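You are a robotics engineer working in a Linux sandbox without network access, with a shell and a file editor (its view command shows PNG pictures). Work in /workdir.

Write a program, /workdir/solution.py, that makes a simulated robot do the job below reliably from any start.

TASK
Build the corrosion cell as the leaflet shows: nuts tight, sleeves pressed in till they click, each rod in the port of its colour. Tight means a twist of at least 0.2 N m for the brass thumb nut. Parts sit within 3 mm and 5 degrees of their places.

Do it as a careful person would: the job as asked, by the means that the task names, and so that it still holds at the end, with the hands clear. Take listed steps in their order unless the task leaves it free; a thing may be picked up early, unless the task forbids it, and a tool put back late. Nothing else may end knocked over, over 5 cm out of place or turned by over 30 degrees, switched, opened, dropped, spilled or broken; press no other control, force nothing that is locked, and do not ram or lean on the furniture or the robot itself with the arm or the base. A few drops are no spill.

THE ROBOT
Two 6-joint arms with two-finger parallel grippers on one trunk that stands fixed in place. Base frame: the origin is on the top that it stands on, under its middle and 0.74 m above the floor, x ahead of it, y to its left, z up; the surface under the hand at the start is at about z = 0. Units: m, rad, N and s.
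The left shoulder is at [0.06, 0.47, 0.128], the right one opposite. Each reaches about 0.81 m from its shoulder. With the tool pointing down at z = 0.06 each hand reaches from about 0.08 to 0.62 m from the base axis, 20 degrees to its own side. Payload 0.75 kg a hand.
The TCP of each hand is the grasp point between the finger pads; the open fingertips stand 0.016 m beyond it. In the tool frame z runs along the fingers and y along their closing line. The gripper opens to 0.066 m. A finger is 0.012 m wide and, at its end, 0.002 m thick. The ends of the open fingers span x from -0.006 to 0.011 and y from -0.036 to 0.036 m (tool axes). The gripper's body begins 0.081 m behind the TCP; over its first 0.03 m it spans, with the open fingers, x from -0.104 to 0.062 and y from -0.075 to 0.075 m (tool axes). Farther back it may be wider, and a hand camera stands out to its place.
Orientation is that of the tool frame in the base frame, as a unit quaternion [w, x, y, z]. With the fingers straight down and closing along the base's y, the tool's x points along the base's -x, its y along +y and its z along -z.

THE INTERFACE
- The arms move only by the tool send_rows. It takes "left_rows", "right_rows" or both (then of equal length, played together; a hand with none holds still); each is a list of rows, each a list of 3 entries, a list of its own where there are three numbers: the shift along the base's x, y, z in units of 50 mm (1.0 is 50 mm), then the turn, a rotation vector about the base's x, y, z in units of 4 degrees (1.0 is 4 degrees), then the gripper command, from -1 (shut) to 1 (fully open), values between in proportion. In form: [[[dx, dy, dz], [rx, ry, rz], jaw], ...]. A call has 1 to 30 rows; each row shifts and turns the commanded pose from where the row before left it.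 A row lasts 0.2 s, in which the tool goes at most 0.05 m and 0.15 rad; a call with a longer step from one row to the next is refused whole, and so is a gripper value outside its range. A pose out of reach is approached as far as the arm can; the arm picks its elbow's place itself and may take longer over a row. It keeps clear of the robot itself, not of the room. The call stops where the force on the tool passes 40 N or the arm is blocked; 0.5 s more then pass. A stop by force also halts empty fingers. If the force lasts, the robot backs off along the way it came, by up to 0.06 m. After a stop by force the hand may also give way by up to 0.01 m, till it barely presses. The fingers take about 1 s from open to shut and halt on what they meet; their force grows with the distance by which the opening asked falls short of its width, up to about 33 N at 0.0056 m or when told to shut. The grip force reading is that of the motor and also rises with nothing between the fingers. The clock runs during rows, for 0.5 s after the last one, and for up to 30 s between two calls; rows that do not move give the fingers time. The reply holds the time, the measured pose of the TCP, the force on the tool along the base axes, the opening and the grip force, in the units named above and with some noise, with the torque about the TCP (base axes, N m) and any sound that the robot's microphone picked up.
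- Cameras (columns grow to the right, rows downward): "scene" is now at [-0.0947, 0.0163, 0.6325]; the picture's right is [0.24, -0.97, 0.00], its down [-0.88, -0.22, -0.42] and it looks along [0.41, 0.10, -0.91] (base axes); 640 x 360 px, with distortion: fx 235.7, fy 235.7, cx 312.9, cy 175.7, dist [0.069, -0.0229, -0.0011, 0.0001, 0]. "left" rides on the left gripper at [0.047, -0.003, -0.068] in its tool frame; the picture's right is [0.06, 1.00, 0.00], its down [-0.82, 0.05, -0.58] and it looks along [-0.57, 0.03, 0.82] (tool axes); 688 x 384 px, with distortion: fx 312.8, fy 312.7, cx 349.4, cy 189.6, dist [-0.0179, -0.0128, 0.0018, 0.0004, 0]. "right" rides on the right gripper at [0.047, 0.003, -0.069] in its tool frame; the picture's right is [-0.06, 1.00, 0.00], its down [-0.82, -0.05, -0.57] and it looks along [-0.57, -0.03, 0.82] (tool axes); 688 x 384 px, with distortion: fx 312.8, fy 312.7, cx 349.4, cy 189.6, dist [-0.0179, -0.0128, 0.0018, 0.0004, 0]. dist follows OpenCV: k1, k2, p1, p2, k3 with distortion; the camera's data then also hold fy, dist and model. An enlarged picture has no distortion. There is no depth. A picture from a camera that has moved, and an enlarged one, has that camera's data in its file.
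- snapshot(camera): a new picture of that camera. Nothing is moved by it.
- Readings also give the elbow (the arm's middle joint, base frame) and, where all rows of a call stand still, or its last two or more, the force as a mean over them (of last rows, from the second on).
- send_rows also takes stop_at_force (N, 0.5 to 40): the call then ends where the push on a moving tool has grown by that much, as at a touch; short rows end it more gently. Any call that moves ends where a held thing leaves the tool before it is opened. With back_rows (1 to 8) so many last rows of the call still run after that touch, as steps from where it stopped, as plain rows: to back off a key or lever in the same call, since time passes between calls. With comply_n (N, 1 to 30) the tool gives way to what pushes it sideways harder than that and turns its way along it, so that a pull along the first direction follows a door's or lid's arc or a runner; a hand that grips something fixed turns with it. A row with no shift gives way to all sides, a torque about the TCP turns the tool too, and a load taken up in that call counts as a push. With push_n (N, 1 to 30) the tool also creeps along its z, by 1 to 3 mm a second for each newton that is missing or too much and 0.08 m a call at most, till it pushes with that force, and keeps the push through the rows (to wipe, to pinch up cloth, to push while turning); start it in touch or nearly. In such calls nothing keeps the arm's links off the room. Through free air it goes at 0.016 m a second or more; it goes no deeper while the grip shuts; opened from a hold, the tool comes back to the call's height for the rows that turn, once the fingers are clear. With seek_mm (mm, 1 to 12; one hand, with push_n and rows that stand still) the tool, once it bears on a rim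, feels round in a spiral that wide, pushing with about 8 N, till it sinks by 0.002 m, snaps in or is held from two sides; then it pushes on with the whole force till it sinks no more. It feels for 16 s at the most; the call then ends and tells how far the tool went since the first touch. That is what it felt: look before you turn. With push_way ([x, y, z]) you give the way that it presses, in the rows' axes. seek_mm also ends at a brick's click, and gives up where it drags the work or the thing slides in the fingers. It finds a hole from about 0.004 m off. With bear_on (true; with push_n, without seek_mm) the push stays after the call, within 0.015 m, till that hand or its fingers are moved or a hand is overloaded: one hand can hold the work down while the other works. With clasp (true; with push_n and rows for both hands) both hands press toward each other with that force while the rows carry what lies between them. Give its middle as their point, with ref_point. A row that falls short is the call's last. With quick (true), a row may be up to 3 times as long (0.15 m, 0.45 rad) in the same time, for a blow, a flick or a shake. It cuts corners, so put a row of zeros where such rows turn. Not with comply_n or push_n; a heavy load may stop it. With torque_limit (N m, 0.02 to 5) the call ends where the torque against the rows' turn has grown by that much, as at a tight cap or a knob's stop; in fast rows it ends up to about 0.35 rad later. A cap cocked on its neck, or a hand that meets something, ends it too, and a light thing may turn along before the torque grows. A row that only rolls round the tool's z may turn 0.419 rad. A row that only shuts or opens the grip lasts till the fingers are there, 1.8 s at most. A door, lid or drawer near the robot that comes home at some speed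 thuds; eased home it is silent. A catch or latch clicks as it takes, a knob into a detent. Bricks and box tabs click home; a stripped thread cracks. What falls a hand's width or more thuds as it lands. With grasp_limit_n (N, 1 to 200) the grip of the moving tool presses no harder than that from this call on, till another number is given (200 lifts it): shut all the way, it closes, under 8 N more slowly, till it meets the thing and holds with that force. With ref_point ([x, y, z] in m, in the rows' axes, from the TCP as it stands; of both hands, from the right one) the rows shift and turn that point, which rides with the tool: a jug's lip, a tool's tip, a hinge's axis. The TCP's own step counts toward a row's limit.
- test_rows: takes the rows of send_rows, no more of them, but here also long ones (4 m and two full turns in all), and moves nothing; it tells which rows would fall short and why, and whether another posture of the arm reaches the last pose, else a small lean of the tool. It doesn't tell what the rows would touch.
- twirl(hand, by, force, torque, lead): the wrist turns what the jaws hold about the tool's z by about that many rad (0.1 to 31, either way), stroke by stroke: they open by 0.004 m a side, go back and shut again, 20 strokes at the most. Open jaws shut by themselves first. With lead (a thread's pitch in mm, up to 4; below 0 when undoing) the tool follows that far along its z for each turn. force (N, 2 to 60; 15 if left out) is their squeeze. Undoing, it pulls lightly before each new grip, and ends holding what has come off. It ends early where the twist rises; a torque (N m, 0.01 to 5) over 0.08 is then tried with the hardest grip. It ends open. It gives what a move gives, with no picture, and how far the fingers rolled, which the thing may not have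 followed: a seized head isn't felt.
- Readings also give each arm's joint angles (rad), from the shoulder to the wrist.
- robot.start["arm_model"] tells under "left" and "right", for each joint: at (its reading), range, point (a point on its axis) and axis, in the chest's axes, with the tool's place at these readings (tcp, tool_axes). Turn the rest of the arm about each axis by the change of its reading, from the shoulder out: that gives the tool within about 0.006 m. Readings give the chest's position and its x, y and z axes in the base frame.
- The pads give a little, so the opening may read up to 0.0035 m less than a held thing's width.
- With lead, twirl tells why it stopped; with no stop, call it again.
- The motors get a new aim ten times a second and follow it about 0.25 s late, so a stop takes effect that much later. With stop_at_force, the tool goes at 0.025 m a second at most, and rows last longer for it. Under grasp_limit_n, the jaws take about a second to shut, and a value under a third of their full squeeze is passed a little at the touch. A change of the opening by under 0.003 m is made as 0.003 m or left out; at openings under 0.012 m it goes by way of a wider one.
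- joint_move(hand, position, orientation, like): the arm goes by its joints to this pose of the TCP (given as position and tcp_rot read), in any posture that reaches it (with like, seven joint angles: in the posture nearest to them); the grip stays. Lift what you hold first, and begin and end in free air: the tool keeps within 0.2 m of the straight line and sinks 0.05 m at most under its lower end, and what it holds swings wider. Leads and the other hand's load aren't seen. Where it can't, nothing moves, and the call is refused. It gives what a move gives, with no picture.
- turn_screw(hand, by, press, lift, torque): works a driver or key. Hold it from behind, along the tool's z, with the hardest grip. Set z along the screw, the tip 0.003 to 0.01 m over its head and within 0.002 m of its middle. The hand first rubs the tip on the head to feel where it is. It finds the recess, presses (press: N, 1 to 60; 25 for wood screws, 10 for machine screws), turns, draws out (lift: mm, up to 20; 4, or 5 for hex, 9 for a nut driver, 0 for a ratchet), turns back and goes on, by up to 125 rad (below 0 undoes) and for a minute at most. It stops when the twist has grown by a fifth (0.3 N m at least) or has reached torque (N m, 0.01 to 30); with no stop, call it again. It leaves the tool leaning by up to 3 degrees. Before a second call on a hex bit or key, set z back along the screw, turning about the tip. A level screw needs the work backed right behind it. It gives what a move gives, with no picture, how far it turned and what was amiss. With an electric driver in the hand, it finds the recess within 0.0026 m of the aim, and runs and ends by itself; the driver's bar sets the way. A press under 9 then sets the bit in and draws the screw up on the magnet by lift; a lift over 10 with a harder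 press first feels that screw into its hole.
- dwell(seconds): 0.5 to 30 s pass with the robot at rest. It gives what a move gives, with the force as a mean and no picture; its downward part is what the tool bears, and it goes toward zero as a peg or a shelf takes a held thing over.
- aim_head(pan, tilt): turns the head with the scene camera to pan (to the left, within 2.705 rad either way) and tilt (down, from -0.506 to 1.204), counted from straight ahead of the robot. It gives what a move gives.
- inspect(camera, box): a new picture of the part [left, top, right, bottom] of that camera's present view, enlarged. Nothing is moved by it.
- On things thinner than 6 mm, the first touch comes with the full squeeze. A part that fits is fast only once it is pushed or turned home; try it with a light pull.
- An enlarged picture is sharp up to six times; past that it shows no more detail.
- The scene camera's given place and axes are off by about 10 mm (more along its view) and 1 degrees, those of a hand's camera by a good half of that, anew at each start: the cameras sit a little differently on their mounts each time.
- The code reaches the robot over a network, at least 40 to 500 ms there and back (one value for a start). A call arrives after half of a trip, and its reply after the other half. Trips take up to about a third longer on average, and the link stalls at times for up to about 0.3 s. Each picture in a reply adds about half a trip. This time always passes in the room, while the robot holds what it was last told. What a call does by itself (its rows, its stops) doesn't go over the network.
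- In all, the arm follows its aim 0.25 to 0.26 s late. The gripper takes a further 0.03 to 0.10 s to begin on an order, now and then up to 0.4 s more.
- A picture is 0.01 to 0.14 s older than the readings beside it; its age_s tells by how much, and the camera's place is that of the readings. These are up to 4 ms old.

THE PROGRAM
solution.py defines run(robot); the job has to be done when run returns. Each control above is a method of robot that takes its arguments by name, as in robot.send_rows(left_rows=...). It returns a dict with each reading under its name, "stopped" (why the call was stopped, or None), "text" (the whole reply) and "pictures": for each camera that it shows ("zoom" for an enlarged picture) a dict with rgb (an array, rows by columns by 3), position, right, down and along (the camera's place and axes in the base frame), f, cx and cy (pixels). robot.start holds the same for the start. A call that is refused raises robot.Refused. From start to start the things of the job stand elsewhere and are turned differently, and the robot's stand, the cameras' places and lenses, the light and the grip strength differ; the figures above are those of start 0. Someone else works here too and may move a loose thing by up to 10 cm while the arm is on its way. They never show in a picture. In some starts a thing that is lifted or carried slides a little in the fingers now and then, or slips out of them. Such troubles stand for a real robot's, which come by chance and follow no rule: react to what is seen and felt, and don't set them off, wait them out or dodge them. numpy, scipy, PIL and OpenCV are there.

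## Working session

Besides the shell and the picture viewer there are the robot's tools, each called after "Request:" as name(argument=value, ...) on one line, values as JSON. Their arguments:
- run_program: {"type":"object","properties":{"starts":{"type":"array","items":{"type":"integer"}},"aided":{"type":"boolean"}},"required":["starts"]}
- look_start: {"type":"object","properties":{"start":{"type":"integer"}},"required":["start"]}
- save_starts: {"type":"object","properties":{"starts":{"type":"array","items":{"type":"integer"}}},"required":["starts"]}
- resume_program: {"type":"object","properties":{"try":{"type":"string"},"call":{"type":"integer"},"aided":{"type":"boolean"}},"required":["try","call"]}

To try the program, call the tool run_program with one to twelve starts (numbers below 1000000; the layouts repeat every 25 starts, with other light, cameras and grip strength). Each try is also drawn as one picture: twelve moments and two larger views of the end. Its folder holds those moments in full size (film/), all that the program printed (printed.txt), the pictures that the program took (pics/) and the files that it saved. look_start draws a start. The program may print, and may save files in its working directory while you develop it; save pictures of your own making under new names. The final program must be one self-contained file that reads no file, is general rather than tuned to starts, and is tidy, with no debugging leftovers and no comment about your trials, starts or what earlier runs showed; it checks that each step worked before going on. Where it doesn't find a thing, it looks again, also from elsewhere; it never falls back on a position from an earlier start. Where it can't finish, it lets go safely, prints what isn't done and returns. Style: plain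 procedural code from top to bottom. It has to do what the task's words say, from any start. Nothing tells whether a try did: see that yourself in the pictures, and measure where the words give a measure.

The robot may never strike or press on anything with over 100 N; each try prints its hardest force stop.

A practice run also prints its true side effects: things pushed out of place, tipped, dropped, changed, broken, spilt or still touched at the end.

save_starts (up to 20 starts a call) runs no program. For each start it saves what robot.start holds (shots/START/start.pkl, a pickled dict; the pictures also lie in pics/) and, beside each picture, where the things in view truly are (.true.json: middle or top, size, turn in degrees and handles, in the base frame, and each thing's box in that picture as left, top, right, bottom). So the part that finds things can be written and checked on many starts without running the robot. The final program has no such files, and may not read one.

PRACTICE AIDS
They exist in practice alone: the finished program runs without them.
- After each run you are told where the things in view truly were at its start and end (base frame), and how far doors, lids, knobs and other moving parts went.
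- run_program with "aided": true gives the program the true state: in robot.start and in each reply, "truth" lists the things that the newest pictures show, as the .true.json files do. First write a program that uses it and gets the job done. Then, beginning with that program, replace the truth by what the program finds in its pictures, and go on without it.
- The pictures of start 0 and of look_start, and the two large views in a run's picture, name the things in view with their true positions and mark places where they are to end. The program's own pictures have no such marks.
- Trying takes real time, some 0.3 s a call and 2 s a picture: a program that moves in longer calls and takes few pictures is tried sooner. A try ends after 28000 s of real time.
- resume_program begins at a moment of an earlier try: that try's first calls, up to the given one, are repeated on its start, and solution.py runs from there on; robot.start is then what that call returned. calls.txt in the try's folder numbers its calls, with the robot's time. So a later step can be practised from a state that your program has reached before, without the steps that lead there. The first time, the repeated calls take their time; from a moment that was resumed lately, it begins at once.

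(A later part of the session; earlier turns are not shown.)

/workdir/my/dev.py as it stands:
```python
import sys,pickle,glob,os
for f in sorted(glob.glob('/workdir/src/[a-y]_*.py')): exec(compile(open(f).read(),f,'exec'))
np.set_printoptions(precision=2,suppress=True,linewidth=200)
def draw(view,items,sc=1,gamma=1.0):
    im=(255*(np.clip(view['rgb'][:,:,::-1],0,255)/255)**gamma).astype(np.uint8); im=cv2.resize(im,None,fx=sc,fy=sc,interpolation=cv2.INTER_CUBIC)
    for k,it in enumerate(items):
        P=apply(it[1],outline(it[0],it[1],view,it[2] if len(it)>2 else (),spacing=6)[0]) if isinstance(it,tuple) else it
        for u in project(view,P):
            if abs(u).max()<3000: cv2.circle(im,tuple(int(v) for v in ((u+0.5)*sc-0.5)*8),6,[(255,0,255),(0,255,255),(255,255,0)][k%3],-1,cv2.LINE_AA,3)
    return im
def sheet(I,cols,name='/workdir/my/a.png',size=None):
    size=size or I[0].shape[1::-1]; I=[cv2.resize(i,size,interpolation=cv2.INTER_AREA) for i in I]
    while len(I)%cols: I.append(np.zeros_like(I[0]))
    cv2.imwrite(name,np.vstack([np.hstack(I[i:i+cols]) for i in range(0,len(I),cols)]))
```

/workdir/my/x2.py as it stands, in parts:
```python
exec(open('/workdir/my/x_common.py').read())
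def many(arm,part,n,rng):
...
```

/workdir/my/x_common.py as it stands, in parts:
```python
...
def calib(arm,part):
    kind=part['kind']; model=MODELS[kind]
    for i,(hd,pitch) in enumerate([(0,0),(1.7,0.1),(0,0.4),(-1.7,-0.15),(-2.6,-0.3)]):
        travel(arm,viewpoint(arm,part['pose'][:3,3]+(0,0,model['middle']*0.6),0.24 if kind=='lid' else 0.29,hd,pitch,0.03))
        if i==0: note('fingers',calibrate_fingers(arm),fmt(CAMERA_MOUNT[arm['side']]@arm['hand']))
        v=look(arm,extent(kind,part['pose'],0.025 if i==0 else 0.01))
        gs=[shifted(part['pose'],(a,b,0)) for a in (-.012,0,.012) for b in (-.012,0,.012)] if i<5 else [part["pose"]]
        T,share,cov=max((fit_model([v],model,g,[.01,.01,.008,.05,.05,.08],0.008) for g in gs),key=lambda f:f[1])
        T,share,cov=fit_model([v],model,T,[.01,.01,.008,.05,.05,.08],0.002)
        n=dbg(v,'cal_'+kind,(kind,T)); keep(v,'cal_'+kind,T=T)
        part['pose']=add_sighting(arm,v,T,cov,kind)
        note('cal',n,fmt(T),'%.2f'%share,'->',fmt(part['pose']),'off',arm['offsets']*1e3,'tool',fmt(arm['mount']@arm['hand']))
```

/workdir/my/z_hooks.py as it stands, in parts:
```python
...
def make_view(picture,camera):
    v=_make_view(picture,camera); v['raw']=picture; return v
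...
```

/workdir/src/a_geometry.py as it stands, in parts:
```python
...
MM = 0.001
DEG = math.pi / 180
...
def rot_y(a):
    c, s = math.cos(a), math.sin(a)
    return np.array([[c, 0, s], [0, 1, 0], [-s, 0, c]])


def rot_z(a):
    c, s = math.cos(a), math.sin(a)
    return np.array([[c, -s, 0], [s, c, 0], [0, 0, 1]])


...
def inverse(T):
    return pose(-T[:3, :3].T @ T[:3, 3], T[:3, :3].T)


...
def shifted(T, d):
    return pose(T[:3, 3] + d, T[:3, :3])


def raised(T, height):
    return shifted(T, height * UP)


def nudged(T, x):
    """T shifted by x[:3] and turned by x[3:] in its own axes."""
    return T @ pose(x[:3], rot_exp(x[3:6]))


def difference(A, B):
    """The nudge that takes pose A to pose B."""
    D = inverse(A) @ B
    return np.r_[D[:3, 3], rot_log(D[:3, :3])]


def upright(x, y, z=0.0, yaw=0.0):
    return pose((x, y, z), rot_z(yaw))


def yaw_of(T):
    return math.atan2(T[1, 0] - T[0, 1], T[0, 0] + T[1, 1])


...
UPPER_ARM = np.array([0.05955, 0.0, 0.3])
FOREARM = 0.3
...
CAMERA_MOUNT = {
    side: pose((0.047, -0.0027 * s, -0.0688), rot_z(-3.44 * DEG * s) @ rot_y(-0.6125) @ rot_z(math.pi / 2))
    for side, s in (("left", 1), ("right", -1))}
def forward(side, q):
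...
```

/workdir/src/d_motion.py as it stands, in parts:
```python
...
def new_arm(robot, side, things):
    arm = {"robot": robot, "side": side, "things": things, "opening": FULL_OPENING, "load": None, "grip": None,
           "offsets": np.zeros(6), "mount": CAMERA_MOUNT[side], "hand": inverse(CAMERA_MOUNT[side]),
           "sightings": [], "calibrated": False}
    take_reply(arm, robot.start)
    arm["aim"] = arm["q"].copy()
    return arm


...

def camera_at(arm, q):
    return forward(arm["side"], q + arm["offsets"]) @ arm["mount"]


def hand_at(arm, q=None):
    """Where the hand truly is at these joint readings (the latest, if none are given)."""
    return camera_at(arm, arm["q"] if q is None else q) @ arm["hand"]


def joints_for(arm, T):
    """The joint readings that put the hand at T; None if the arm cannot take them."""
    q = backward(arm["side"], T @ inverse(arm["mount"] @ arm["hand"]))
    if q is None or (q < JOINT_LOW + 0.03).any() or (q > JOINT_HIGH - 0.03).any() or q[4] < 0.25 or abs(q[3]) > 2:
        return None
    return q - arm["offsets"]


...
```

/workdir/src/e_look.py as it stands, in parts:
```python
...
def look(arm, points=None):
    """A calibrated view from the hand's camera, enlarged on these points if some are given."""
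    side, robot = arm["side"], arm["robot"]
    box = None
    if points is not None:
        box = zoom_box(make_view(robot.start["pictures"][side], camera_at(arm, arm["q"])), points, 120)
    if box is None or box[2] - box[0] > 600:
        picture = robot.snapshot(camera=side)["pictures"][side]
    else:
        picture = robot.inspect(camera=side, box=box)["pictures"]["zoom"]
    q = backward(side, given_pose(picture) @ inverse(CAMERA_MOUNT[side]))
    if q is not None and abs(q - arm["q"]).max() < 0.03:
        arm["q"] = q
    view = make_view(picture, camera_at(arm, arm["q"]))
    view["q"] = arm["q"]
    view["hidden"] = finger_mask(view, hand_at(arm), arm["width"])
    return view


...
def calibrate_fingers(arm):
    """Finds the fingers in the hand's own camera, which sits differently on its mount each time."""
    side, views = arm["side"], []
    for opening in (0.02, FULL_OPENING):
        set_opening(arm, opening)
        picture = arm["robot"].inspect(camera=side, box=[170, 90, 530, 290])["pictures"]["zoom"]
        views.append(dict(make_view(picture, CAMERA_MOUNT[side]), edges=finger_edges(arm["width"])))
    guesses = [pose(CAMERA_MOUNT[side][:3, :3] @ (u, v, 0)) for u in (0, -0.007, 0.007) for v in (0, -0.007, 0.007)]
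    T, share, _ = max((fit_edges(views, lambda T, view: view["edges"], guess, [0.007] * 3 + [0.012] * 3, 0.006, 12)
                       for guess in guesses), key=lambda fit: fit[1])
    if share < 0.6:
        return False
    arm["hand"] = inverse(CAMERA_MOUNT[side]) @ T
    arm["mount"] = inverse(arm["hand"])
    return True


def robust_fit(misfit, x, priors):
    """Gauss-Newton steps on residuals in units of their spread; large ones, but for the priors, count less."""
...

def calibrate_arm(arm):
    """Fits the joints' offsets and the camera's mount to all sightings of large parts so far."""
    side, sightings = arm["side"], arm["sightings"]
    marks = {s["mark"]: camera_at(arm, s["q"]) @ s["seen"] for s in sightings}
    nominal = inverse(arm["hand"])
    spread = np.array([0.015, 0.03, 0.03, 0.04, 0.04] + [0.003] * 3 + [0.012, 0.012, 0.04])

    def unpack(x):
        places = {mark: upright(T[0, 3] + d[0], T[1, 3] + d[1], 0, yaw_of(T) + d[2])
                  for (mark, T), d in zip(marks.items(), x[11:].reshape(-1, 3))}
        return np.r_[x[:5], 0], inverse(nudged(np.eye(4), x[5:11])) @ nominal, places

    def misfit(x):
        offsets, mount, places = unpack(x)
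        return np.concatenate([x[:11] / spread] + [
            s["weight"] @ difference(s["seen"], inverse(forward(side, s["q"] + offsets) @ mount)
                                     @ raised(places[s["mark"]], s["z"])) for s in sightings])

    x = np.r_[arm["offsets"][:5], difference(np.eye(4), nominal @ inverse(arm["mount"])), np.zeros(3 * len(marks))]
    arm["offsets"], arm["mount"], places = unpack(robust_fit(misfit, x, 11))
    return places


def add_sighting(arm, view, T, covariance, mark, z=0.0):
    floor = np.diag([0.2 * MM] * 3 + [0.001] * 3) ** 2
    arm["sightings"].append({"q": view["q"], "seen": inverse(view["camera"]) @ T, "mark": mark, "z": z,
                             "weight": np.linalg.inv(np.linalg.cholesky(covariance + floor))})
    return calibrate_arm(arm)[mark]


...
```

Request:
run_program(starts=[4,13], aided=true)

```text
start 4: the program ran to its end; ended at 327 s after 113 calls; force stops 0; side effects: none; picture: runs/010_start4/film.png
truly, at the start (base frame, m): cell stand middle [0.242, -0.028, 0.06], turned -92.0 degrees; glass jar middle [0.167, 0.173, 0.041], turned -104.0 degrees; orange rim gasket middle [0.354, 0.145, 0.006], turned -102.0 degrees; white cell lid middle [0.286, 0.358, 0.014], turned 43.0 degrees; green specimen rod middle [0.388, -0.201, 0.077], turned -89.0 degrees; purple gas tube middle [0.389, -0.293, 0.068], turned -89.0 degrees; red graphite rod middle [0.385, -0.063, 0.068], turned -89.0 degrees; red graphite rod middle [0.388, -0.247, 0.068], turned -89.0 degrees; blue reference electrode middle [0.387, -0.155, 0.068], turned -89.0 degrees; yellow temperature probe middle [0.386, -0.109, 0.068], turned -89.0 degrees; brass thumb nut middle [0.309, -0.187, 0.008], turned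 -150.0 degrees; brass thumb nut middle [0.378, -0.375, 0.008], turned 164.0 degrees; brass thumb nut middle [0.168, -0.333, 0.008], turned 53.0 degrees; black port sleeve middle [0.126, -0.077, 0.012], turned 99.0 degrees; black port sleeve middle [0.393, -0.506, 0.012], turned -110.0 degrees; black port sleeve middle [0.547, -0.245, 0.012], turned 79.0 degrees
truly, at the end (base frame, m): cell stand middle [0.242, -0.028, 0.06], turned -92.0 degrees; glass jar middle [0.167, 0.173, 0.041], turned -104.0 degrees; orange rim gasket middle [0.354, 0.145, 0.006], turned -102.0 degrees; white cell lid middle [0.286, 0.358, 0.014], turned 43.0 degrees; green specimen rod middle [0.388, -0.201, 0.077], turned -89.0 degrees; purple gas tube middle [0.389, -0.293, 0.068], turned -89.0 degrees; red graphite rod middle [0.385, -0.063, 0.068], turned -89.0 degrees; red graphite rod middle [0.388, -0.247, 0.068], turned -89.0 degrees; blue reference electrode middle [0.387, -0.155, 0.068], turned -89.0 degrees; yellow temperature probe middle [0.386, -0.109, 0.068], turned -89.0 degrees; brass thumb nut middle [0.309, -0.187, 0.008], turned -150.0 degrees; brass thumb nut middle [0.378, -0.375, 0.008], turned 164.0 degrees; brass thumb nut middle [0.168, -0.333, 0.008], turned 53.0 degrees; black port sleeve middle [0.126, -0.077, 0.012], turned 99.0 degrees; black port sleeve middle [0.393, -0.506, 0.012], turned -110.0 degrees; black port sleeve middle [0.547, -0.245, 0.012], turned 79.0 degrees

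start 13: the program ran to its end; ended at 322 s after 111 calls; force stops 0; side effects: none; picture: runs/010_start13/film.png
truly, at the start (base frame, m): cell stand middle [0.33, 0.0, 0.06], turned -90.0 degrees; glass jar middle [0.15, 0.142, 0.041], turned -61.0 degrees; orange rim gasket middle [0.391, 0.158, 0.006], turned -80.0 degrees; white cell lid middle [0.369, 0.351, 0.014], turned -45.0 degrees; green specimen rod middle [0.413, -0.28, 0.077], turned -82.0 degrees; purple gas tube middle [0.426, -0.371, 0.068], turned -82.0 degrees; red graphite rod middle [0.393, -0.143, 0.068], turned -82.0 degrees; red graphite rod middle [0.419, -0.325, 0.068], turned -82.0 degrees; blue reference electrode middle [0.406, -0.234, 0.068], turned -82.0 degrees; yellow temperature probe middle [0.4, -0.189, 0.068], turned -82.0 degrees; brass thumb nut middle [0.453, 0.028, 0.008], turned -74.0 degrees; brass thumb nut middle [0.568, -0.234, 0.008], turned -37.0 degrees; brass thumb nut middle [0.305, -0.174, 0.008], turned 173.0 degrees; black port sleeve middle [0.155, -0.004, 0.012], turned 126.0 degrees; black port sleeve middle [0.276, -0.385, 0.012], turned 156.0 degrees; black port sleeve middle [0.276, -0.29, 0.012], turned 116.0 degrees
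truly, at the end (base frame, m): cell stand middle [0.33, 0.0, 0.06], turned -90.0 degrees; glass jar middle [0.15, 0.142, 0.041], turned -61.0 degrees; orange rim gasket middle [0.391, 0.158, 0.006], turned -80.0 degrees; white cell lid middle [0.369, 0.351, 0.014], turned -45.0 degrees; green specimen rod middle [0.413, -0.28, 0.077], turned -82.0 degrees; purple gas tube middle [0.426, -0.371, 0.068], turned -82.0 degrees; red graphite rod middle [0.393, -0.143, 0.068], turned -82.0 degrees; red graphite rod middle [0.419, -0.325, 0.068], turned -82.0 degrees; blue reference electrode middle [0.406, -0.234, 0.068], turned -82.0 degrees; yellow temperature probe middle [0.4, -0.189, 0.068], turned -82.0 degrees; brass thumb nut middle [0.453, 0.028, 0.008], turned -74.0 degrees; brass thumb nut middle [0.568, -0.234, 0.008], turned -37.0 degrees; brass thumb nut middle [0.305, -0.174, 0.008], turned 173.0 degrees; black port sleeve middle [0.155, -0.004, 0.012], turned 126.0 degrees; black port sleeve middle [0.276, -0.29, 0.012], turned 116.0 degrees; black port sleeve middle [0.31, -0.116, 0.012], turned -157.0 degrees
```

```bash
cd /workdir && grep -h "cal \|fingers" runs/010_start4/log.txt | cut -c1-200; cat > my/t2.py <<'EOF'
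exec(open('/workdir/my/dev.py').read())
def fmt(T): return '(%.1f %.1f %.1f | tilt %.2f %.2f yaw %.2f)'%(*(T[:3,3]*1000),T[0,2]/DEG,T[1,2]/DEG,yaw_of(T)/DEG)
TR={('4','stand'):(242,-28,-2),('4','lid'):(286,358,133),('13','stand'):(330,0,0),('13','lid'):(369,351,45)}
def grav(q):
    # rough gravity torques about the joints
    R1=rot_z(q[0]); R2=R1@rot_y(q[1]); e=R2@UPPER_ARM; R3=R2@rot_y(q[2]); w=e+R3[:,2]*FOREARM; R4=R3@rot_z(q[3]); R5=R4@rot_y(q[4]); R6=R5@rot_z(q[5])
    M=[(0.8,e*0.7,1),(0.75,e+R3[:,2]*0.15,2),(0.12,w+R5[:,2]*0.04,4),(0.55,w+R6@np.array([-0.008,0,0.105]),5)]
    J=[(1,np.zeros(3),R1[:,1]),(2,e,R1[:,1]),(3,e,R3[:,2]),(4,w,R4[:,1]),(5,w,R5[:,2])]
    return np.array([0]+[sum(np.cross(p-o,(0,0,-9.81*m))@a for m,p,k in M if k>=j) for j,o,a in J])
for r in ('4','13'):
    d=pickle.load(open('/workdir/runs/010_start%s/state_cal.pkl'%r,'rb'))
    for side,arm in d['arms'].items():
      S=arm['sightings']; G=[grav(s['q']) for s in S]; nominal=inverse(arm['hand'])
      for name,use in (('off',''),('off+scale','s'),('off+grav','g'),('all','sg'),('all+base','sgb')):
        spread=np.array([.03]*5+[.004]*3+[.012,.012,.04]+[.0004,.0004,.006]*2+[.03 if 's' in use else 1e-7]+[.05 if 'g' in use else 1e-7]*5+[.005 if 'b' in use else 1e-7]*3)
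        def res(x,i):
            s=S[i]; mount=inverse(nudged(np.eye(4),x[5:11]))@nominal; t=TR[r,s['mark']]; k=11 if s['mark']=='stand' else 14
            Q=upright(t[0]*MM+x[k],t[1]*MM+x[k+1],0,t[2]*DEG+x[k+2]); seen=s['seen'].copy(); seen[2,3]*=1+x[17]
            return seen,inverse(shifted(forward(side,s['q']+np.r_[x[:5],0]+G[i]*np.r_[0,x[18:23]]),x[23:26])@mount)@Q
        def mis(x): return np.concatenate([x/spread]+[S[i]['weight']@difference(*res(x,i)) for i in range(len(S))])
        x=robust_fit(mis,np.zeros(26),26); E=np.array([difference(*res(x,i)) for i in range(len(S))])
        print(r,side,name,'rms %.2f'%np.sqrt((mis(x)[26:]**2).mean()),'E',np.sqrt((E**2).mean(0))*1e3,'\n     off',x[:5]*1e3,'tool',x[5:11]*1e3,'scale %.3f'%x[17],'g',x[18:23]*1e3,'b',x[23:]*1e3)
EOF
python3 my/t2.py
```

```text
[7|15] fingers True (-4.0 -0.0 13.2 | tilt 0.2 -0.3 yaw 0.3)
[8|15] cal 1 (288.9 341.6 0.7 | tilt -1.2 3.1 yaw 131.3) 1.00 -> (282.1 360.0 0.0 | tilt 0.0 0.0 yaw 131.0) off [ 0.    3.   -3.19 36.48 39.02  0.  ] tool (0.0 0.0 -0.8 | tilt 0.2 0.2 yaw 0.0)
[10|22] cal 2 (281.3 364.1 -0.1 | tilt 0.6 -0.1 yaw 131.0) 1.00 -> (281.1 363.8 0.0 | tilt 0.0 0.0 yaw 131.3) off [ 0.   -1.39 -0.5  42.39 37.95  0.  ] tool (1.9 1.4 -0.6 | tilt 0.4 -0.1 yaw -0.4)
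[12|28] cal 3 (282.8 363.1 0.9 | tilt -0.4 -0.7 yaw 131.5) 0.99 -> (279.5 362.9 0.0 | tilt 0.0 0.0 yaw 133.6) off [ 0.   -0.02  6.61 38.67 32.81  0.  ] tool (2.6 -0.3 -3.2 | tilt 0.3 -0.0 yaw -2.7)
[14|36] cal 4 (279.4 363.4 0.1 | tilt 0.0 0.2 yaw 133.6) 1.00 -> (279.4 363.4 0.0 | tilt 0.0 0.0 yaw 133.5) off [ 0.   -0.31  8.75 39.56 31.17  0.  ] tool (2.4 0.0 -3.7 | tilt 0.4 -0.1 yaw -2.6)
[16|40] cal 5 (279.5 363.2 -0.1 | tilt 0.1 0.1 yaw 133.5) 1.00 -> (279.4 363.3 0.0 | tilt 0.0 0.0 yaw 133.4) off [ 0.   -0.3   9.02 39.54 30.73  0.  ] tool (2.4 0.1 -3.8 | tilt 0.4 -0.1 yaw -2.5)
[18|48] cal 6 (278.9 364.1 -0.2 | tilt 0.2 0.1 yaw 133.6) 0.98 -> (279.7 363.2 0.0 | tilt 0.0 0.0 yaw 133.3) off [ 0.   -1.45  5.56 38.83 34.54  0.  ] tool (2.3 0.1 -2.5 | tilt 0.4 -0.1 yaw -2.4)
[20|52] cal 7 (279.6 362.7 0.1 | tilt 0.1 0.2 yaw 133.5) 1.00 -> (279.9 363.1 0.0 | tilt 0.0 0.0 yaw 133.3) off [ 0.   -1.53  5.65 39.22 33.92  0.  ] tool (2.2 0.1 -2.5 | tilt 0.4 -0.1 yaw -2.4)
[22|60] cal 8 (280.0 363.2 -0.2 | tilt 0.0 0.2 yaw 133.3) 1.00 -> (279.9 363.2 0.0 | tilt 0.0 0.0 yaw 133.4) off [ 0.   -1.48  5.62 39.27 34.1   0.  ] tool (2.3 0.0 -2.6 | tilt 0.4 -0.1 yaw -2.4)
[24|66] cal 9 (279.9 363.0 -0.1 | tilt 0.1 0.1 yaw 133.3) 1.00 -> (279.9 363.2 0.0 | tilt 0.0 0.0 yaw 133.4) off [ 0.   -1.69  5.62 39.32 34.2   0.  ] tool (2.3 -0.0 -2.5 | tilt 0.4 -0.0 yaw -2.5)
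[26|72] cal 10 (279.5 363.1 -0.0 | tilt 0.1 0.2 yaw 133.4) 1.00 -> (279.8 363.1 0.0 | tilt 0.0 0.0 yaw 133.5) off [ 0.   -1.55  5.89 39.23 33.77  0.  ] tool (2.3 -0.1 -2.7 | tilt 0.4 -0.0 yaw -2.5)
[28|76] cal 11 (280.1 363.1 -0.0 | tilt 0.0 0.0 yaw 133.5) 1.00 -> (279.8 363.1 0.0 | tilt 0.0 0.0 yaw 133.4) off [ 0.   -1.49  5.85 39.18 33.84  0.  ] tool (2.3 -0.0 -2.7 | tilt 0.4 -0.0 yaw -2.5)
[30|82] cal 12 (279.9 363.2 -0.0 | tilt 0.0 0.1 yaw 133.4) 1.00 -> (279.8 363.1 0.0 | tilt 0.0 0.0 yaw 133.4) off [ 0.   -1.56  5.73 39.17 34.01  0.  ] tool (2.3 -0.0 -2.6 | tilt 0.4 -0.1 yaw -2.5)
[32|88] cal 13 (279.6 363.0 -0.4 | tilt 0.2 0.2 yaw 133.5) 1.00 -> (279.8 363.1 0.0 | tilt 0.0 0.0 yaw 133.4) off [ 0.   -1.4   5.66 39.19 33.97  0.  ] tool (2.3 0.0 -2.6 | tilt 0.4 -0.1 yaw -2.4)
[34|94] cal 14 (280.7 362.5 0.2 | tilt -0.1 -0.0 yaw 133.3) 0.99 -> (279.8 362.9 0.0 | tilt 0.0 0.0 yaw 133.4) off [ 0.   -1.57  5.81 38.5  33.79  0.  ] tool (2.3 -0.1 -2.7 | tilt 0.4 -0.0 yaw -2.5)
[36|100] cal 15 (280.1 362.6 0.3 | tilt 0.0 0.0 yaw 133.4) 0.99 -> (279.8 362.9 0.0 | tilt 0.0 0.0 yaw 133.4) off [ 0.   -1.29  5.34 38.59 34.17  0.  ] tool (2.3 -0.1 -2.6 | tilt 0.4 -0.0 yaw -2.5)
[38|106] cal 16 (279.8 362.9 0.3 | tilt 0.1 0.1 yaw 133.3) 0.99 -> (279.8 362.8 0.0 | tilt 0.0 0.0 yaw 133.4) off [ 0.   -1.1   5.14 38.52 34.19  0.  ] tool (2.3 -0.2 -2.5 | tilt 0.4 -0.0 yaw -2.5)
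[41|117] cal 17 (280.0 362.4 0.4 | tilt -0.0 0.3 yaw 133.4) 0.99 -> (280.0 362.7 0.0 | tilt 0.0 0.0 yaw 133.4) off [ 0.   -0.14  4.2  38.74 34.46  0.  ] tool (2.3 -0.1 -2.5 | tilt 0.4 -0.1 yaw -2.5)
[43|123] cal 18 (242.5 -25.4 0.0 | tilt -0.2 0.1 yaw -1.0) 0.89 -> (242.3 -25.4 0.0 | tilt 0.0 0.0 yaw -1.1) off [ 0.    0.15  3.96 38.64 34.62  0.  ] tool (2.3 -0.1 -2.4 | tilt 0.4 -0.1 yaw -2.5)
[45|130] cal 19 (242.2 -24.9 0.5 | tilt -0.2 -0.1 yaw -0.9) 0.83 -> (242.0 -25.3 0.0 | tilt 0.0 0.0 yaw -1.0) off [ 0.    0.68  3.55 38.54 34.79  0.  ] tool (2.4 -0.0 -2.4 | tilt 0.4 -0.1 yaw -2.5)
[47|134] cal 20 (242.0 -25.0 0.7 | tilt -0.1 -0.1 yaw -0.9) 0.84 -> (242.0 -25.3 0.0 | tilt 0.0 0.0 yaw -0.9) off [ 0.    1.04  3.23 38.51 34.96  0.  ] tool (2.4 -0.0 -2.4 | tilt 0.4 -0.1 yaw -2.5)
[49|138] cal 21 (242.2 -24.4 1.1 | tilt -0.0 -0.1 yaw -0.9) 0.84 -> (242.0 -25.2 0.0 | tilt 0.0 0.0 yaw -0.9) off [ 0.    1.38  2.84 38.5  35.18  0.  ] tool (2.4 -0.0 -2.4 | tilt 0.4 -0.1 yaw -2.5)
[51|145] cal 22 (241.6 -25.8 0.3 | tilt -0.1 -0.1 yaw -1.0) 0.89 -> (242.0 -25.4 0.0 | tilt 0.0 0.0 yaw -0.8) off [ 0.    1.38  2.52 38.42 35.45  0.  ] tool (2.4 -0.1 -2.2 | tilt 0.4 -0.1 yaw -2.6)
[53|152] cal 23 (242.0 -25.2 0.2 | tilt -0.1 0.1 yaw -0.7) 0.92 -> (241.9 -25.3 0.0 | tilt 0.0 0.0 yaw -0.8) off [ 0.    1.55  2.41 38.41 35.57  0.  ] tool (2.4 -0.0 -2.2 | tilt 0.4 -0.1 yaw -2.6)
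[55|159] cal 24 (241.4 -25.5 0.1 | tilt -0.0 -0.0 yaw -0.9) 0.90 -> (241.8 -25.4 0.0 | tilt 0.0 0.0 yaw -0.8) off [ 0.    1.35  2.45 38.42 35.62  0.  ] tool (2.4 -0.0 -2.2 | tilt 0.4 -0.1 yaw -2.6)
[57|166] cal 25 (241.8 -24.9 0.2 | tilt -0.1 -0.1 yaw -0.8) 0.83 -> (241.8 -25.4 0.0 | tilt 0.0 0.0 yaw -0.8) off [ 0.    1.48  2.23 38.38 35.73  0.  ] tool (2.4 -0.0 -2.2 | tilt 0.4 -0.1 yaw -2.6)
[59|172] cal 26 (241.6 -25.6 0.4 | tilt -0.1 -0.1 yaw -0.8) 0.90 -> (241.8 -25.4 0.0 | tilt 0.0 0.0 yaw -0.8) off [ 0.    1.49  2.07 38.3  35.88  0.  ] tool (2.4 -0.0 -2.1 | tilt 0.4 -0.1 yaw -2.6)
[61|178] cal 27 (242.2 -25.1 0.1 | tilt -0.2 0.0 yaw -0.8) 0.90 -> (241.8 -25.3 0.0 | tilt 0.0 0.0 yaw -0.8) off [ 0.    1.52  2.05 38.3  35.96  0.  ] tool (2.4 -0.0 -2.1 | tilt 0.4 -0.1 yaw -2.6)
[63|183] cal 28 (242.0 -25.3 -2.3 | tilt -0.0 0.1 yaw -0.9) 0.77 -> (241.8 -25.3 0.0 | tilt 0.0 0.0 yaw -0.8) off [ 0.    1.45  2.16 38.33 35.95  0.  ] tool (2.4 0.0 -2.1 | tilt 0.3 -0.1 yaw -2.6)
[65|187] cal 29 (242.2 -25.3 -0.8 | tilt -0.1 -0.0 yaw -0.9) 0.85 -> (241.8 -25.3 0.0 | tilt 0.0 0.0 yaw -0.8) off [ 0.    1.39  2.26 38.32 35.89  0.  ] tool (2.4 -0.0 -2.2 | tilt 0.3 -0.1 yaw -2.6)
[72|208] fingers True (-4.3 1.6 1.3 | tilt 0.5 -0.1 yaw -0.6)
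[73|208] cal 30 (237.9 -30.4 -0.9 | tilt 0.8 0.2 yaw 0.6) 0.95 -> (243.7 -29.1 0.0 | tilt 0.0 0.0 yaw 0.5) off [  0.    -0.56  -1.46 -10.07  -5.87   0.  ] tool (0.0 0.0 0.1 | tilt -0.0 -0.1 yaw 0.0)
[75|215] cal 31 (241.8 -31.2 1.4 | tilt 0.4 -0.3 yaw 0.6) 0.87 -> (246.6 -29.2 0.0 | tilt 0.0 0.0 yaw -0.3) off [  0.     5.63  -9.28 -13.63  -7.34   0.  ] tool (1.2 -1.5 -0.3 | tilt 0.2 0.1 yaw 0.8)
[77|221] cal 32 (246.6 -29.3 1.1 | tilt -0.5 0.4 yaw -0.3) 0.94 -> (245.5 -29.6 0.0 | tilt 0.0 0.0 yaw -1.9) off [  0.    -0.25  -2.07 -12.15 -10.07   0.  ] tool (1.0 0.1 0.6 | tilt 0.2 0.1 yaw 2.4)
[79|227] cal 33 (245.7 -29.7 -0.2 | tilt -0.1 0.1 yaw -1.9) 0.95 -> (245.3 -29.5 0.0 | tilt 0.0 0.0 yaw -1.8) off [  0.    -0.5   -2.29 -11.56  -9.91   0.  ] tool (0.9 0.0 0.7 | tilt 0.2 0.0 yaw 2.4)
[81|232] cal 34 (245.3 -29.4 -0.0 | tilt 0.0 0.0 yaw -1.8) 0.94 -> (245.3 -29.4 0.0 | tilt 0.0 0.0 yaw -1.8) off [  0.    -0.53  -2.05 -11.55 -10.24   0.  ] tool (0.9 0.0 0.7 | tilt 0.2 0.0 yaw 2.3)
[84|241] cal 35 (245.2 -29.5 0.7 | tilt -0.0 0.1 yaw -1.8) 0.85 -> (245.5 -29.5 0.0 | tilt 0.0 0.0 yaw -2.0) off [  0.    -1.17  -1.24 -12.15 -10.81   0.  ] tool (0.8 0.2 0.7 | tilt 0.2 0.0 yaw 2.5)
[86|247] cal 36 (245.7 -29.6 -0.4 | tilt -0.1 0.0 yaw -2.0) 0.95 -> (245.5 -29.5 0.0 | tilt 0.0 0.0 yaw -2.0) off [  0.    -1.29  -1.12 -12.08 -10.8    0.  ] tool (0.8 0.1 0.7 | tilt 0.2 0.1 yaw 2.5)
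[88|251] cal 37 (245.7 -29.5 -0.1 | tilt 0.0 0.0 yaw -2.0) 0.95 -> (245.5 -29.4 0.0 | tilt 0.0 0.0 yaw -2.0) off [  0.    -0.87  -1.45 -12.01 -10.84   0.  ] tool (0.9 0.1 0.6 | tilt 0.2 0.1 yaw 2.5)
[90|258] cal 38 (245.6 -29.7 0.7 | tilt -0.0 -0.0 yaw -1.9) 0.84 -> (245.6 -29.5 0.0 | tilt 0.0 0.0 yaw -2.0) off [  0.    -0.88  -1.4  -12.14 -10.91   0.  ] tool (0.8 0.1 0.6 | tilt 0.2 0.1 yaw 2.5)
[93|267] cal 39 (245.7 -29.7 0.0 | tilt -0.1 0.0 yaw -2.0) 0.96 -> (245.6 -29.4 0.0 | tilt 0.0 0.0 yaw -1.9) off [  0.    -0.78  -1.45 -12.05 -10.95   0.  ] tool (0.8 0.1 0.6 | tilt 0.3 0.0 yaw 2.5)
[96|278] cal 40 (246.0 -29.5 -0.5 | tilt -0.1 0.0 yaw -1.9) 0.86 -> (245.6 -29.4 0.0 | tilt 0.0 0.0 yaw -1.9) off [  0.    -0.29  -1.8  -11.98 -10.9    0.  ] tool (0.9 0.1 0.5 | tilt 0.2 0.0 yaw 2.4)
[98|283] cal 41 (246.0 -29.3 0.4 | tilt -0.0 0.0 yaw -1.9) 0.92 -> (245.6 -29.3 0.0 | tilt 0.0 0.0 yaw -1.9) off [  0.    -0.17  -1.73 -11.98 -11.08   0.  ] tool (0.8 0.1 0.5 | tilt 0.2 0.0 yaw 2.4)
[100|288] cal 42 (245.6 -29.2 -0.1 | tilt -0.1 -0.1 yaw -1.9) 0.92 -> (245.6 -29.3 0.0 | tilt 0.0 0.0 yaw -1.9) off [  0.    -0.06  -1.88 -11.93 -10.95   0.  ] tool (0.8 0.0 0.4 | tilt 0.2 0.0 yaw 2.4
[102|295] cal 43 (245.7 -29.6 -0.1 | tilt 0.0 0.0 yaw -1.9) 0.96 -> (245.8 -29.3 0.0 | tilt 0.0 0.0 yaw -1.9) off [  0.     0.22  -2.15 -12.18 -11.01   0.  ] tool (0.8 0.0 0.4 | tilt 0.2 0.1 yaw 2.4)
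[104|300] cal 44 (245.7 -29.4 0.1 | tilt -0.0 0.0 yaw -2.0) 0.96 -> (245.8 -29.3 0.0 | tilt 0.0 0.0 yaw -1.9) off [  0.     0.13  -2.05 -12.18 -11.07   0.  ] tool (0.8 0.0 0.4 | tilt 0.2 0.1 yaw 2.4)
[106|306] cal 45 (245.8 -29.4 -0.1 | tilt -0.0 -0.0 yaw -1.9) 0.87 -> (245.7 -29.3 0.0 | tilt 0.0 0.0 yaw -1.9) off [  0.     0.12  -1.98 -12.18 -11.09   0.  ] tool (0.8 0.0 0.4 | tilt 0.2 0.1 yaw 2.4
[108|312] cal 46 (245.7 -29.3 -0.2 | tilt -0.0 0.0 yaw -1.9) 0.92 -> (245.7 -29.3 0.0 | tilt 0.0 0.0 yaw -1.9) off [  0.     0.13  -2.   -12.17 -11.09   0.  ] tool (0.8 0.0 0.4 | tilt 0.2 0.1 yaw 2.4)
[110|318] cal 47 (246.3 -29.2 0.2 | tilt -0.1 -0.0 yaw -1.9) 0.86 -> (245.7 -29.3 0.0 | tilt 0.0 0.0 yaw -1.9) off [  0.     0.04  -1.9  -12.17 -11.13   0.  ] tool (0.8 0.0 0.4 | tilt 0.2 0.1 yaw 2.4)
[113|326] cal 48 (245.9 -29.4 -0.2 | tilt 0.0 -0.0 yaw -1.9) 0.96 -> (245.8 -29.3 0.0 | tilt 0.0 0.0 yaw -1.9) off [  0.     0.18  -2.01 -12.25 -11.1    0.  ] tool (0.9 0.0 0.3 | tilt 0.2 0.1 yaw 2.4)
[113|326] STATE cal call 113
4 left off rms 1.27 E [0.35 0.28 0.8  2.2  2.49 0.86] 
     off [-2.33  3.76 -4.38 38.11 37.73] tool [-2.13 -0.09  0.82 -1.32 -6.41 44.43] scale 0.000 g [-0.  0. -0.  0. -0.] b [ 0. -0. -0.]
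4 left off+scale rms 1.27 E [0.34 0.28 0.81 2.2  2.53 0.86] 
     off [-2.31  3.62 -4.32 38.09 37.72] tool [-2.29 -0.08  1.05 -1.32 -6.56 44.3 ] scale 0.001 g [-0.  0. -0.  0. -0.] b [ 0. -0. -0.]
4 left off+grav rms 1.23 E [0.34 0.27 0.72 3.47 1.99 0.87] 
     off [ -2.31  12.46 -12.71  38.15  41.6 ] tool [-2.17 -0.2   0.08 -1.88 -5.75 44.76] scale 0.000 g [-0.93  0.23  0.3   5.31  0.75] b [ 0. -0.  0.]
4 left all rms 1.21 E [0.33 0.26 0.72 3.44 2.06 0.88] 
     off [ -2.27  12.12 -12.5   38.11  41.65] tool [-2.44 -0.18  0.47 -1.9  -6.02 44.52] scale 0.002 g [-0.93  0.2   0.68  5.27  0.93] b [ 0. -0.  0.]
4 left all+base rms 0.69 E [0.21 0.22 0.48 2.16 1.35 0.71] 
     off [-14.39  -0.62   5.65  38.31  39.65] tool [-2.94 -0.09  2.31 -1.56 -5.77 44.95] scale 0.003 g [ 0.02 -1.94  6.85  6.91 -4.27] b [ 7.65 -1.26 -0.66]
4 right off rms 0.45 E [0.17 0.13 0.31 0.79 0.91 0.51] 
     off [  8.2    0.08  -1.86 -12.24 -11.08] tool [ -0.86  -0.02  -0.34   0.88  -4.07 -42.67] scale 0.000 g [-0. -0.  0. -0.  0.] b [-0. -0. -0.]
4 right off+scale rms 0.44 E [0.17 0.12 0.31 0.78 0.93 0.51] 
     off [  8.19   0.08  -1.9  -12.24 -11.06] tool [ -1.14  -0.05   0.06   0.88  -4.13 -42.79] scale 0.002 g [-0. -0.  0. -0.  0.] b [-0. -0. -0.]
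4 right off+grav rms 0.43 E [0.16 0.13 0.29 0.8  0.93 0.49] 
     off [  8.26   0.43   0.04 -12.32 -11.32] tool [ -0.87  -0.03  -0.3    0.85  -4.04 -42.84] scale 0.000 g [-0.11 -0.42  0.29 -1.8   3.13] b [-0. -0. -0.]
4 right all rms 0.43 E [0.16 0.12 0.29 0.8  0.95 0.49] 
     off [  8.26   0.37  -0.48 -12.31 -11.21] tool [ -1.12  -0.06   0.04   0.85  -4.08 -42.94] scale 0.001 g [-0.1  -0.3   0.39 -1.75  3.64] b [-0. -0. -0.]
4 right all+base rms 0.42 E [0.16 0.12 0.29 0.65 0.96 0.51] 
     off [  0.87   0.43  -1.77 -12.3  -10.67] tool [ -1.06  -0.01   0.6    0.91  -4.24 -42.37] scale 0.001 g [-0.13 -0.03 -1.84 -4.44  4.68] b [-3.33  1.33 -0.86]
13 left off rms 0.74 E [0.2  0.24 0.25 1.6  2.52 0.48] 
     off [ 28.83  -1.08  -2.39 -64.58  15.8 ] tool [-1.01 -0.06 -0.47  0.34 -6.57 28.84] scale 0.000 g [ 0. -0. -0.  0. -0.] b [ 0.  0. -0.]
13 left off+scale rms 0.73 E [0.2  0.22 0.23 1.56 2.5  0.48] 
     off [ 28.84  -1.27  -2.26 -64.58  15.73] tool [-1.19 -0.05 -0.2   0.31 -6.72 28.76] scale 0.001 g [ 0. -0. -0.  0. -0.] b [ 0.  0. -0.]
13 left off+grav rms 0.67 E [0.17 0.24 0.21 1.19 2.76 0.52] 
     off [ 28.7   -2.88   9.23 -64.41  14.87] tool [-1.01 -0.05 -0.59  0.32 -6.54 28.88] scale 0.000 g [  0.14  -3.48  -0.25   5.83 -17.37] b [ 0.  0. -0.]
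13 left all rms 0.67 E [0.17 0.23 0.21 1.19 2.75 0.52] 
     off [ 28.7   -2.89   9.29 -64.41  14.86] tool [-1.09 -0.05 -0.47  0.29 -6.59 28.86] scale 0.001 g [  0.13  -3.49  -0.19   5.73 -16.84] b [ 0.  0. -0.]
13 left all+base rms 0.60 E [0.16 0.19 0.23 1.   2.39 0.47] 
     off [ 19.74  -3.42   5.78 -64.92  15.4 ] tool [-1.1  -0.    1.67  0.46 -7.57 29.7 ] scale 0.001 g [  0.17  -2.3   -7.94  -4.09 -13.53] b [ 2.86  3.6  -2.2 ]
13 right off rms 1.00 E [0.3  0.23 0.55 1.55 2.73 0.69] 
     off [ 12.21   2.87 -11.05 -39.53  20.95] tool [-0.58  0.   -1.03  3.11 -7.53 22.84] scale 0.000 g [-0. -0. -0.  0.  0.] b [ 0.  0. -0.]
13 right off+scale rms 0.98 E [0.26 0.25 0.51 1.72 2.69 0.69] 
     off [ 12.25   2.9  -11.14 -39.59  21.03] tool [-1.48 -0.05  0.28  3.11 -7.75 22.45] scale 0.005 g [-0. -0. -0.  0.  0.] b [ 0.  0. -0.]
13 right off+grav rms 1.00 E [0.34 0.17 0.54 1.33 2.79 0.75] 
     off [ 11.88   6.77  -4.88 -39.25  19.96] tool [-0.63  0.06 -0.65  3.11 -7.34 24.  ] scale 0.000 g [-0.36 -2.42 -3.01  5.05  3.59] b [ 0.  0. -0.]
13 right all rms 0.98 E [0.29 0.2  0.53 1.47 2.71 0.73] 
     off [ 11.9    6.    -5.06 -39.24  20.25] tool [-1.61  0.02  0.63  3.11 -7.52 23.82] scale 0.005 g [-0.28 -2.44 -1.82  6.88  4.86] b [ 0.  0. -0.]
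13 right all+base rms 0.95 E [0.28 0.17 0.51 1.5  2.78 0.63] 
     off [ 15.83   2.33  -4.87 -39.52  21.92] tool [-1.6   0.01  1.47  3.18 -7.59 23.03] scale 0.005 g [-0.11 -2.   -2.74  0.47  5.22] b [ 2.44  0.19 -1.69]
```

```bash
cd /workdir && python3 - <<'EOF'
s=open('src/d_motion.py').read()
s=s.replace('''           "offsets": np.zeros(6), "mount": CAMERA_MOUNT[side], "hand": inverse(CAMERA_MOUNT[side]),
           "sightings": [], "calibrated": False}''','''           "base": np.eye(4), "offsets": np.zeros(6), "mount": CAMERA_MOUNT[side], "fingers": CAMERA_MOUNT[side],
           "sightings": []}''')
s=s.replace('''def camera_at(arm, q):
    return forward(arm["side"], q + arm["offsets"]) @ arm["mount"]


def hand_at(arm, q=None):
    """Where the hand truly is at these joint readings (the latest, if none are given)."""
    return camera_at(arm, arm["q"] if q is None else q) @ arm["hand"]
''','''def hand_at(arm, q=None):
    """Where the hand truly is at these joint readings (the latest, if none are given)."""
    return arm["base"] @ forward(arm["side"], (arm["q"] if q is None else q) + arm["offsets"])


def camera_at(arm, q=None):
    return hand_at(arm, q) @ arm["mount"]
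''')
s=s.replace('''T @ inverse(arm["mount"] @ arm["hand"]))''','''inverse(arm["base"]) @ T)''')
open('src/d_motion.py','w').write(s)
s=open('src/e_look.py').read()
s=s.replace('''    arm["hand"] = inverse(CAMERA_MOUNT[side]) @ T
    arm["mount"] = inverse(arm["hand"])
''','''    arm["mount"] = arm["fingers"] = inverse(T) @ CAMERA_MOUNT[side]
''')
a=s.index('def calibrate_arm'); b=s.index('def add_sighting')
s=s[:a]+'''def calibrate_arm(arm):
    """Fits the joints' offsets and the camera's mount to all sightings of large parts so far."""
    side, sightings = arm["side"], arm["sightings"]
    marks = {s["mark"]: inverse(arm["base"]) @ camera_at(arm, s["q"]) @ s["seen"] for s in sightings}
    spread = np.array([0.001, 0.006, 0.008, 0.04, 0.04, 0.04, 0.002, 0.001, 0.003, 0.005, 0.008, 0.005])

    def unpack(x):
        places = {mark: upright(T[0, 3] + d[0], T[1, 3] + d[1], 0, yaw_of(T) + d[2])
                  for (mark, T), d in zip(marks.items(), x[12:].reshape(-1, 3))}
        return x[:6], nudged(np.eye(4), x[6:12]) @ arm["fingers"], places

    def misfit(x):
        offsets, mount, places = unpack(x)
        return np.concatenate([x[:12] / spread] + [
            s["weight"] @ difference(s["seen"], inverse(forward(side, s["q"] + offsets) @ mount)
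                                     @ raised(places[s["mark"]], s["z"])) for s in sightings])

    x = np.r_[arm["offsets"], difference(np.eye(4), arm["mount"] @ inverse(arm["fingers"])), np.zeros(3 * len(marks))]
    arm["offsets"], arm["mount"], places = unpack(robust_fit(misfit, x, 12))
    return {mark: arm["base"] @ T for mark, T in places.items()}


'''+s[b:]
s=s.replace('camera_at(arm, arm["q"])','camera_at(arm)')
open('src/e_look.py','w').write(s)
s=open('my/x_common.py').read()
s=s.replace("fmt(CAMERA_MOUNT[arm['side']]@arm['hand'])","fmt(CAMERA_MOUNT[arm['side']]@inverse(arm['fingers']))").replace("fmt(arm['mount']@arm['hand'])","fmt(arm['mount']@inverse(arm['fingers']))")
open('my/x_common.py','w').write(s)
EOF
cat >> my/dev.py <<'EOF'

def fmt(T): return '(%.1f %.1f %.1f | tilt %.2f %.2f yaw %.2f)'%(*(T[:3,3]*1000),T[0,2]/DEG,T[1,2]/DEG,yaw_of(T)/DEG)
def load_view(f,camera=None):
    d=pickle.load(open(f,'rb')); pic=dict(d['pic'],rgb=cv2.imdecode(d['jpg'],cv2.IMREAD_COLOR))
    v=make_view(pic,d['camera'] if camera is None else camera); v.update({k:x for k,x in d.items() if k not in('jpg','hidden','camera','pic')}); v['raw']=pic
    v['hidden']=None if d['hidden'] is None else cv2.imdecode(d['hidden'],0)
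    return v
EOF
cat > my/t3.py <<'EOF'
exec(open('/workdir/my/dev.py').read())
from scipy.optimize import least_squares
V={}
for r in ('4','13'):
    d=pickle.load(open('/workdir/runs/010_start%s/state_cal.pkl'%r,'rb')); arm=d['arms']['right']
    arm['base']=np.eye(4); arm['fingers']=arm['mount']=inverse(arm['hand']); arm['offsets']=np.zeros(6); calibrate_arm(arm); pl=calibrate_arm(arm)
    print(arm['offsets']*1e3,fmt(arm['mount']@inverse(arm['fingers'])),fmt(pl['stand']))
    for kind in ('nut','sleeve','long_rod'):
        vs=[load_view(f) for f in sorted(glob.glob('/workdir/runs/009_start%s/dbg/*_%s.pkl'%(r,kind)))]
        for v in vs:
            old=v['camera']; v['camera']=camera_at(arm,v['q']); v['T']=v['camera']@inverse(old)@v['T']; print(kind,fmt(v['T']))
        V.setdefault(kind,[]).append(vs)
pickle.dump(V,open('/tmp/V.pkl','wb'))
I=[draw(v,[],1,0.6) for k in ('nut','sleeve') for vs in V[k] for v in vs[1:2]]
sheet(I,2)
EOF
python3 my/t3.py
```

```text
[  0.     0.16  -1.97 -12.25 -11.11  41.38] (0.9 -0.0 0.3 | tilt 0.24 0.05 yaw 0.04) (245.8 -29.3 0.0 | tilt 0.00 0.00 yaw -1.89)
nut (312.3 -188.1 1.6 | tilt -0.73 0.11 yaw -62.21)
nut (312.5 -188.3 1.3 | tilt -0.11 -0.13 yaw -62.08)
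nut (313.1 -188.3 1.5 | tilt -1.22 -0.27 yaw -62.11)
sleeve (130.4 -77.4 0.2 | tilt -0.77 -0.45 yaw -173.23)
sleeve (130.7 -79.2 1.3 | tilt 0.20 -0.02 yaw -172.99)
sleeve (129.6 -77.2 -0.9 | tilt -1.11 0.80 yaw -173.29)
long_rod (392.0 -203.1 5.6 | tilt -0.89 0.18 yaw -1.55)
long_rod (388.5 -204.8 5.1 | tilt 0.43 -0.07 yaw -1.08)
long_rod (391.3 -204.4 3.0 | tilt -0.33 1.13 yaw -1.57)
[  0.     2.26 -10.3  -39.59  21.13 -21.88] (0.6 0.0 1.1 | tilt 0.43 0.18 yaw -0.02) (335.1 -4.3 0.0 | tilt 0.00 0.00 yaw -1.08)
nut (459.2 20.6 1.1 | tilt -1.28 2.17 yaw 17.29)
nut (456.3 20.1 -4.7 | tilt -1.25 2.43 yaw 18.21)
nut (458.4 16.9 -4.6 | tilt -1.25 2.52 yaw 17.75)
sleeve (160.7 -7.8 -0.2 | tilt -1.67 1.53 yaw -142.15)
sleeve (161.2 -7.5 -1.5 | tilt -1.77 1.39 yaw -141.10)
sleeve (160.3 -6.9 -1.3 | tilt -1.89 1.24 yaw -141.39)
long_rod (414.2 -296.7 7.5 | tilt 0.00 2.31 yaw 9.10)
long_rod (409.4 -291.8 -0.1 | tilt 0.06 2.83 yaw 10.24)
long_rod (410.6 -297.5 1.9 | tilt -0.09 2.49 yaw 9.74)
```

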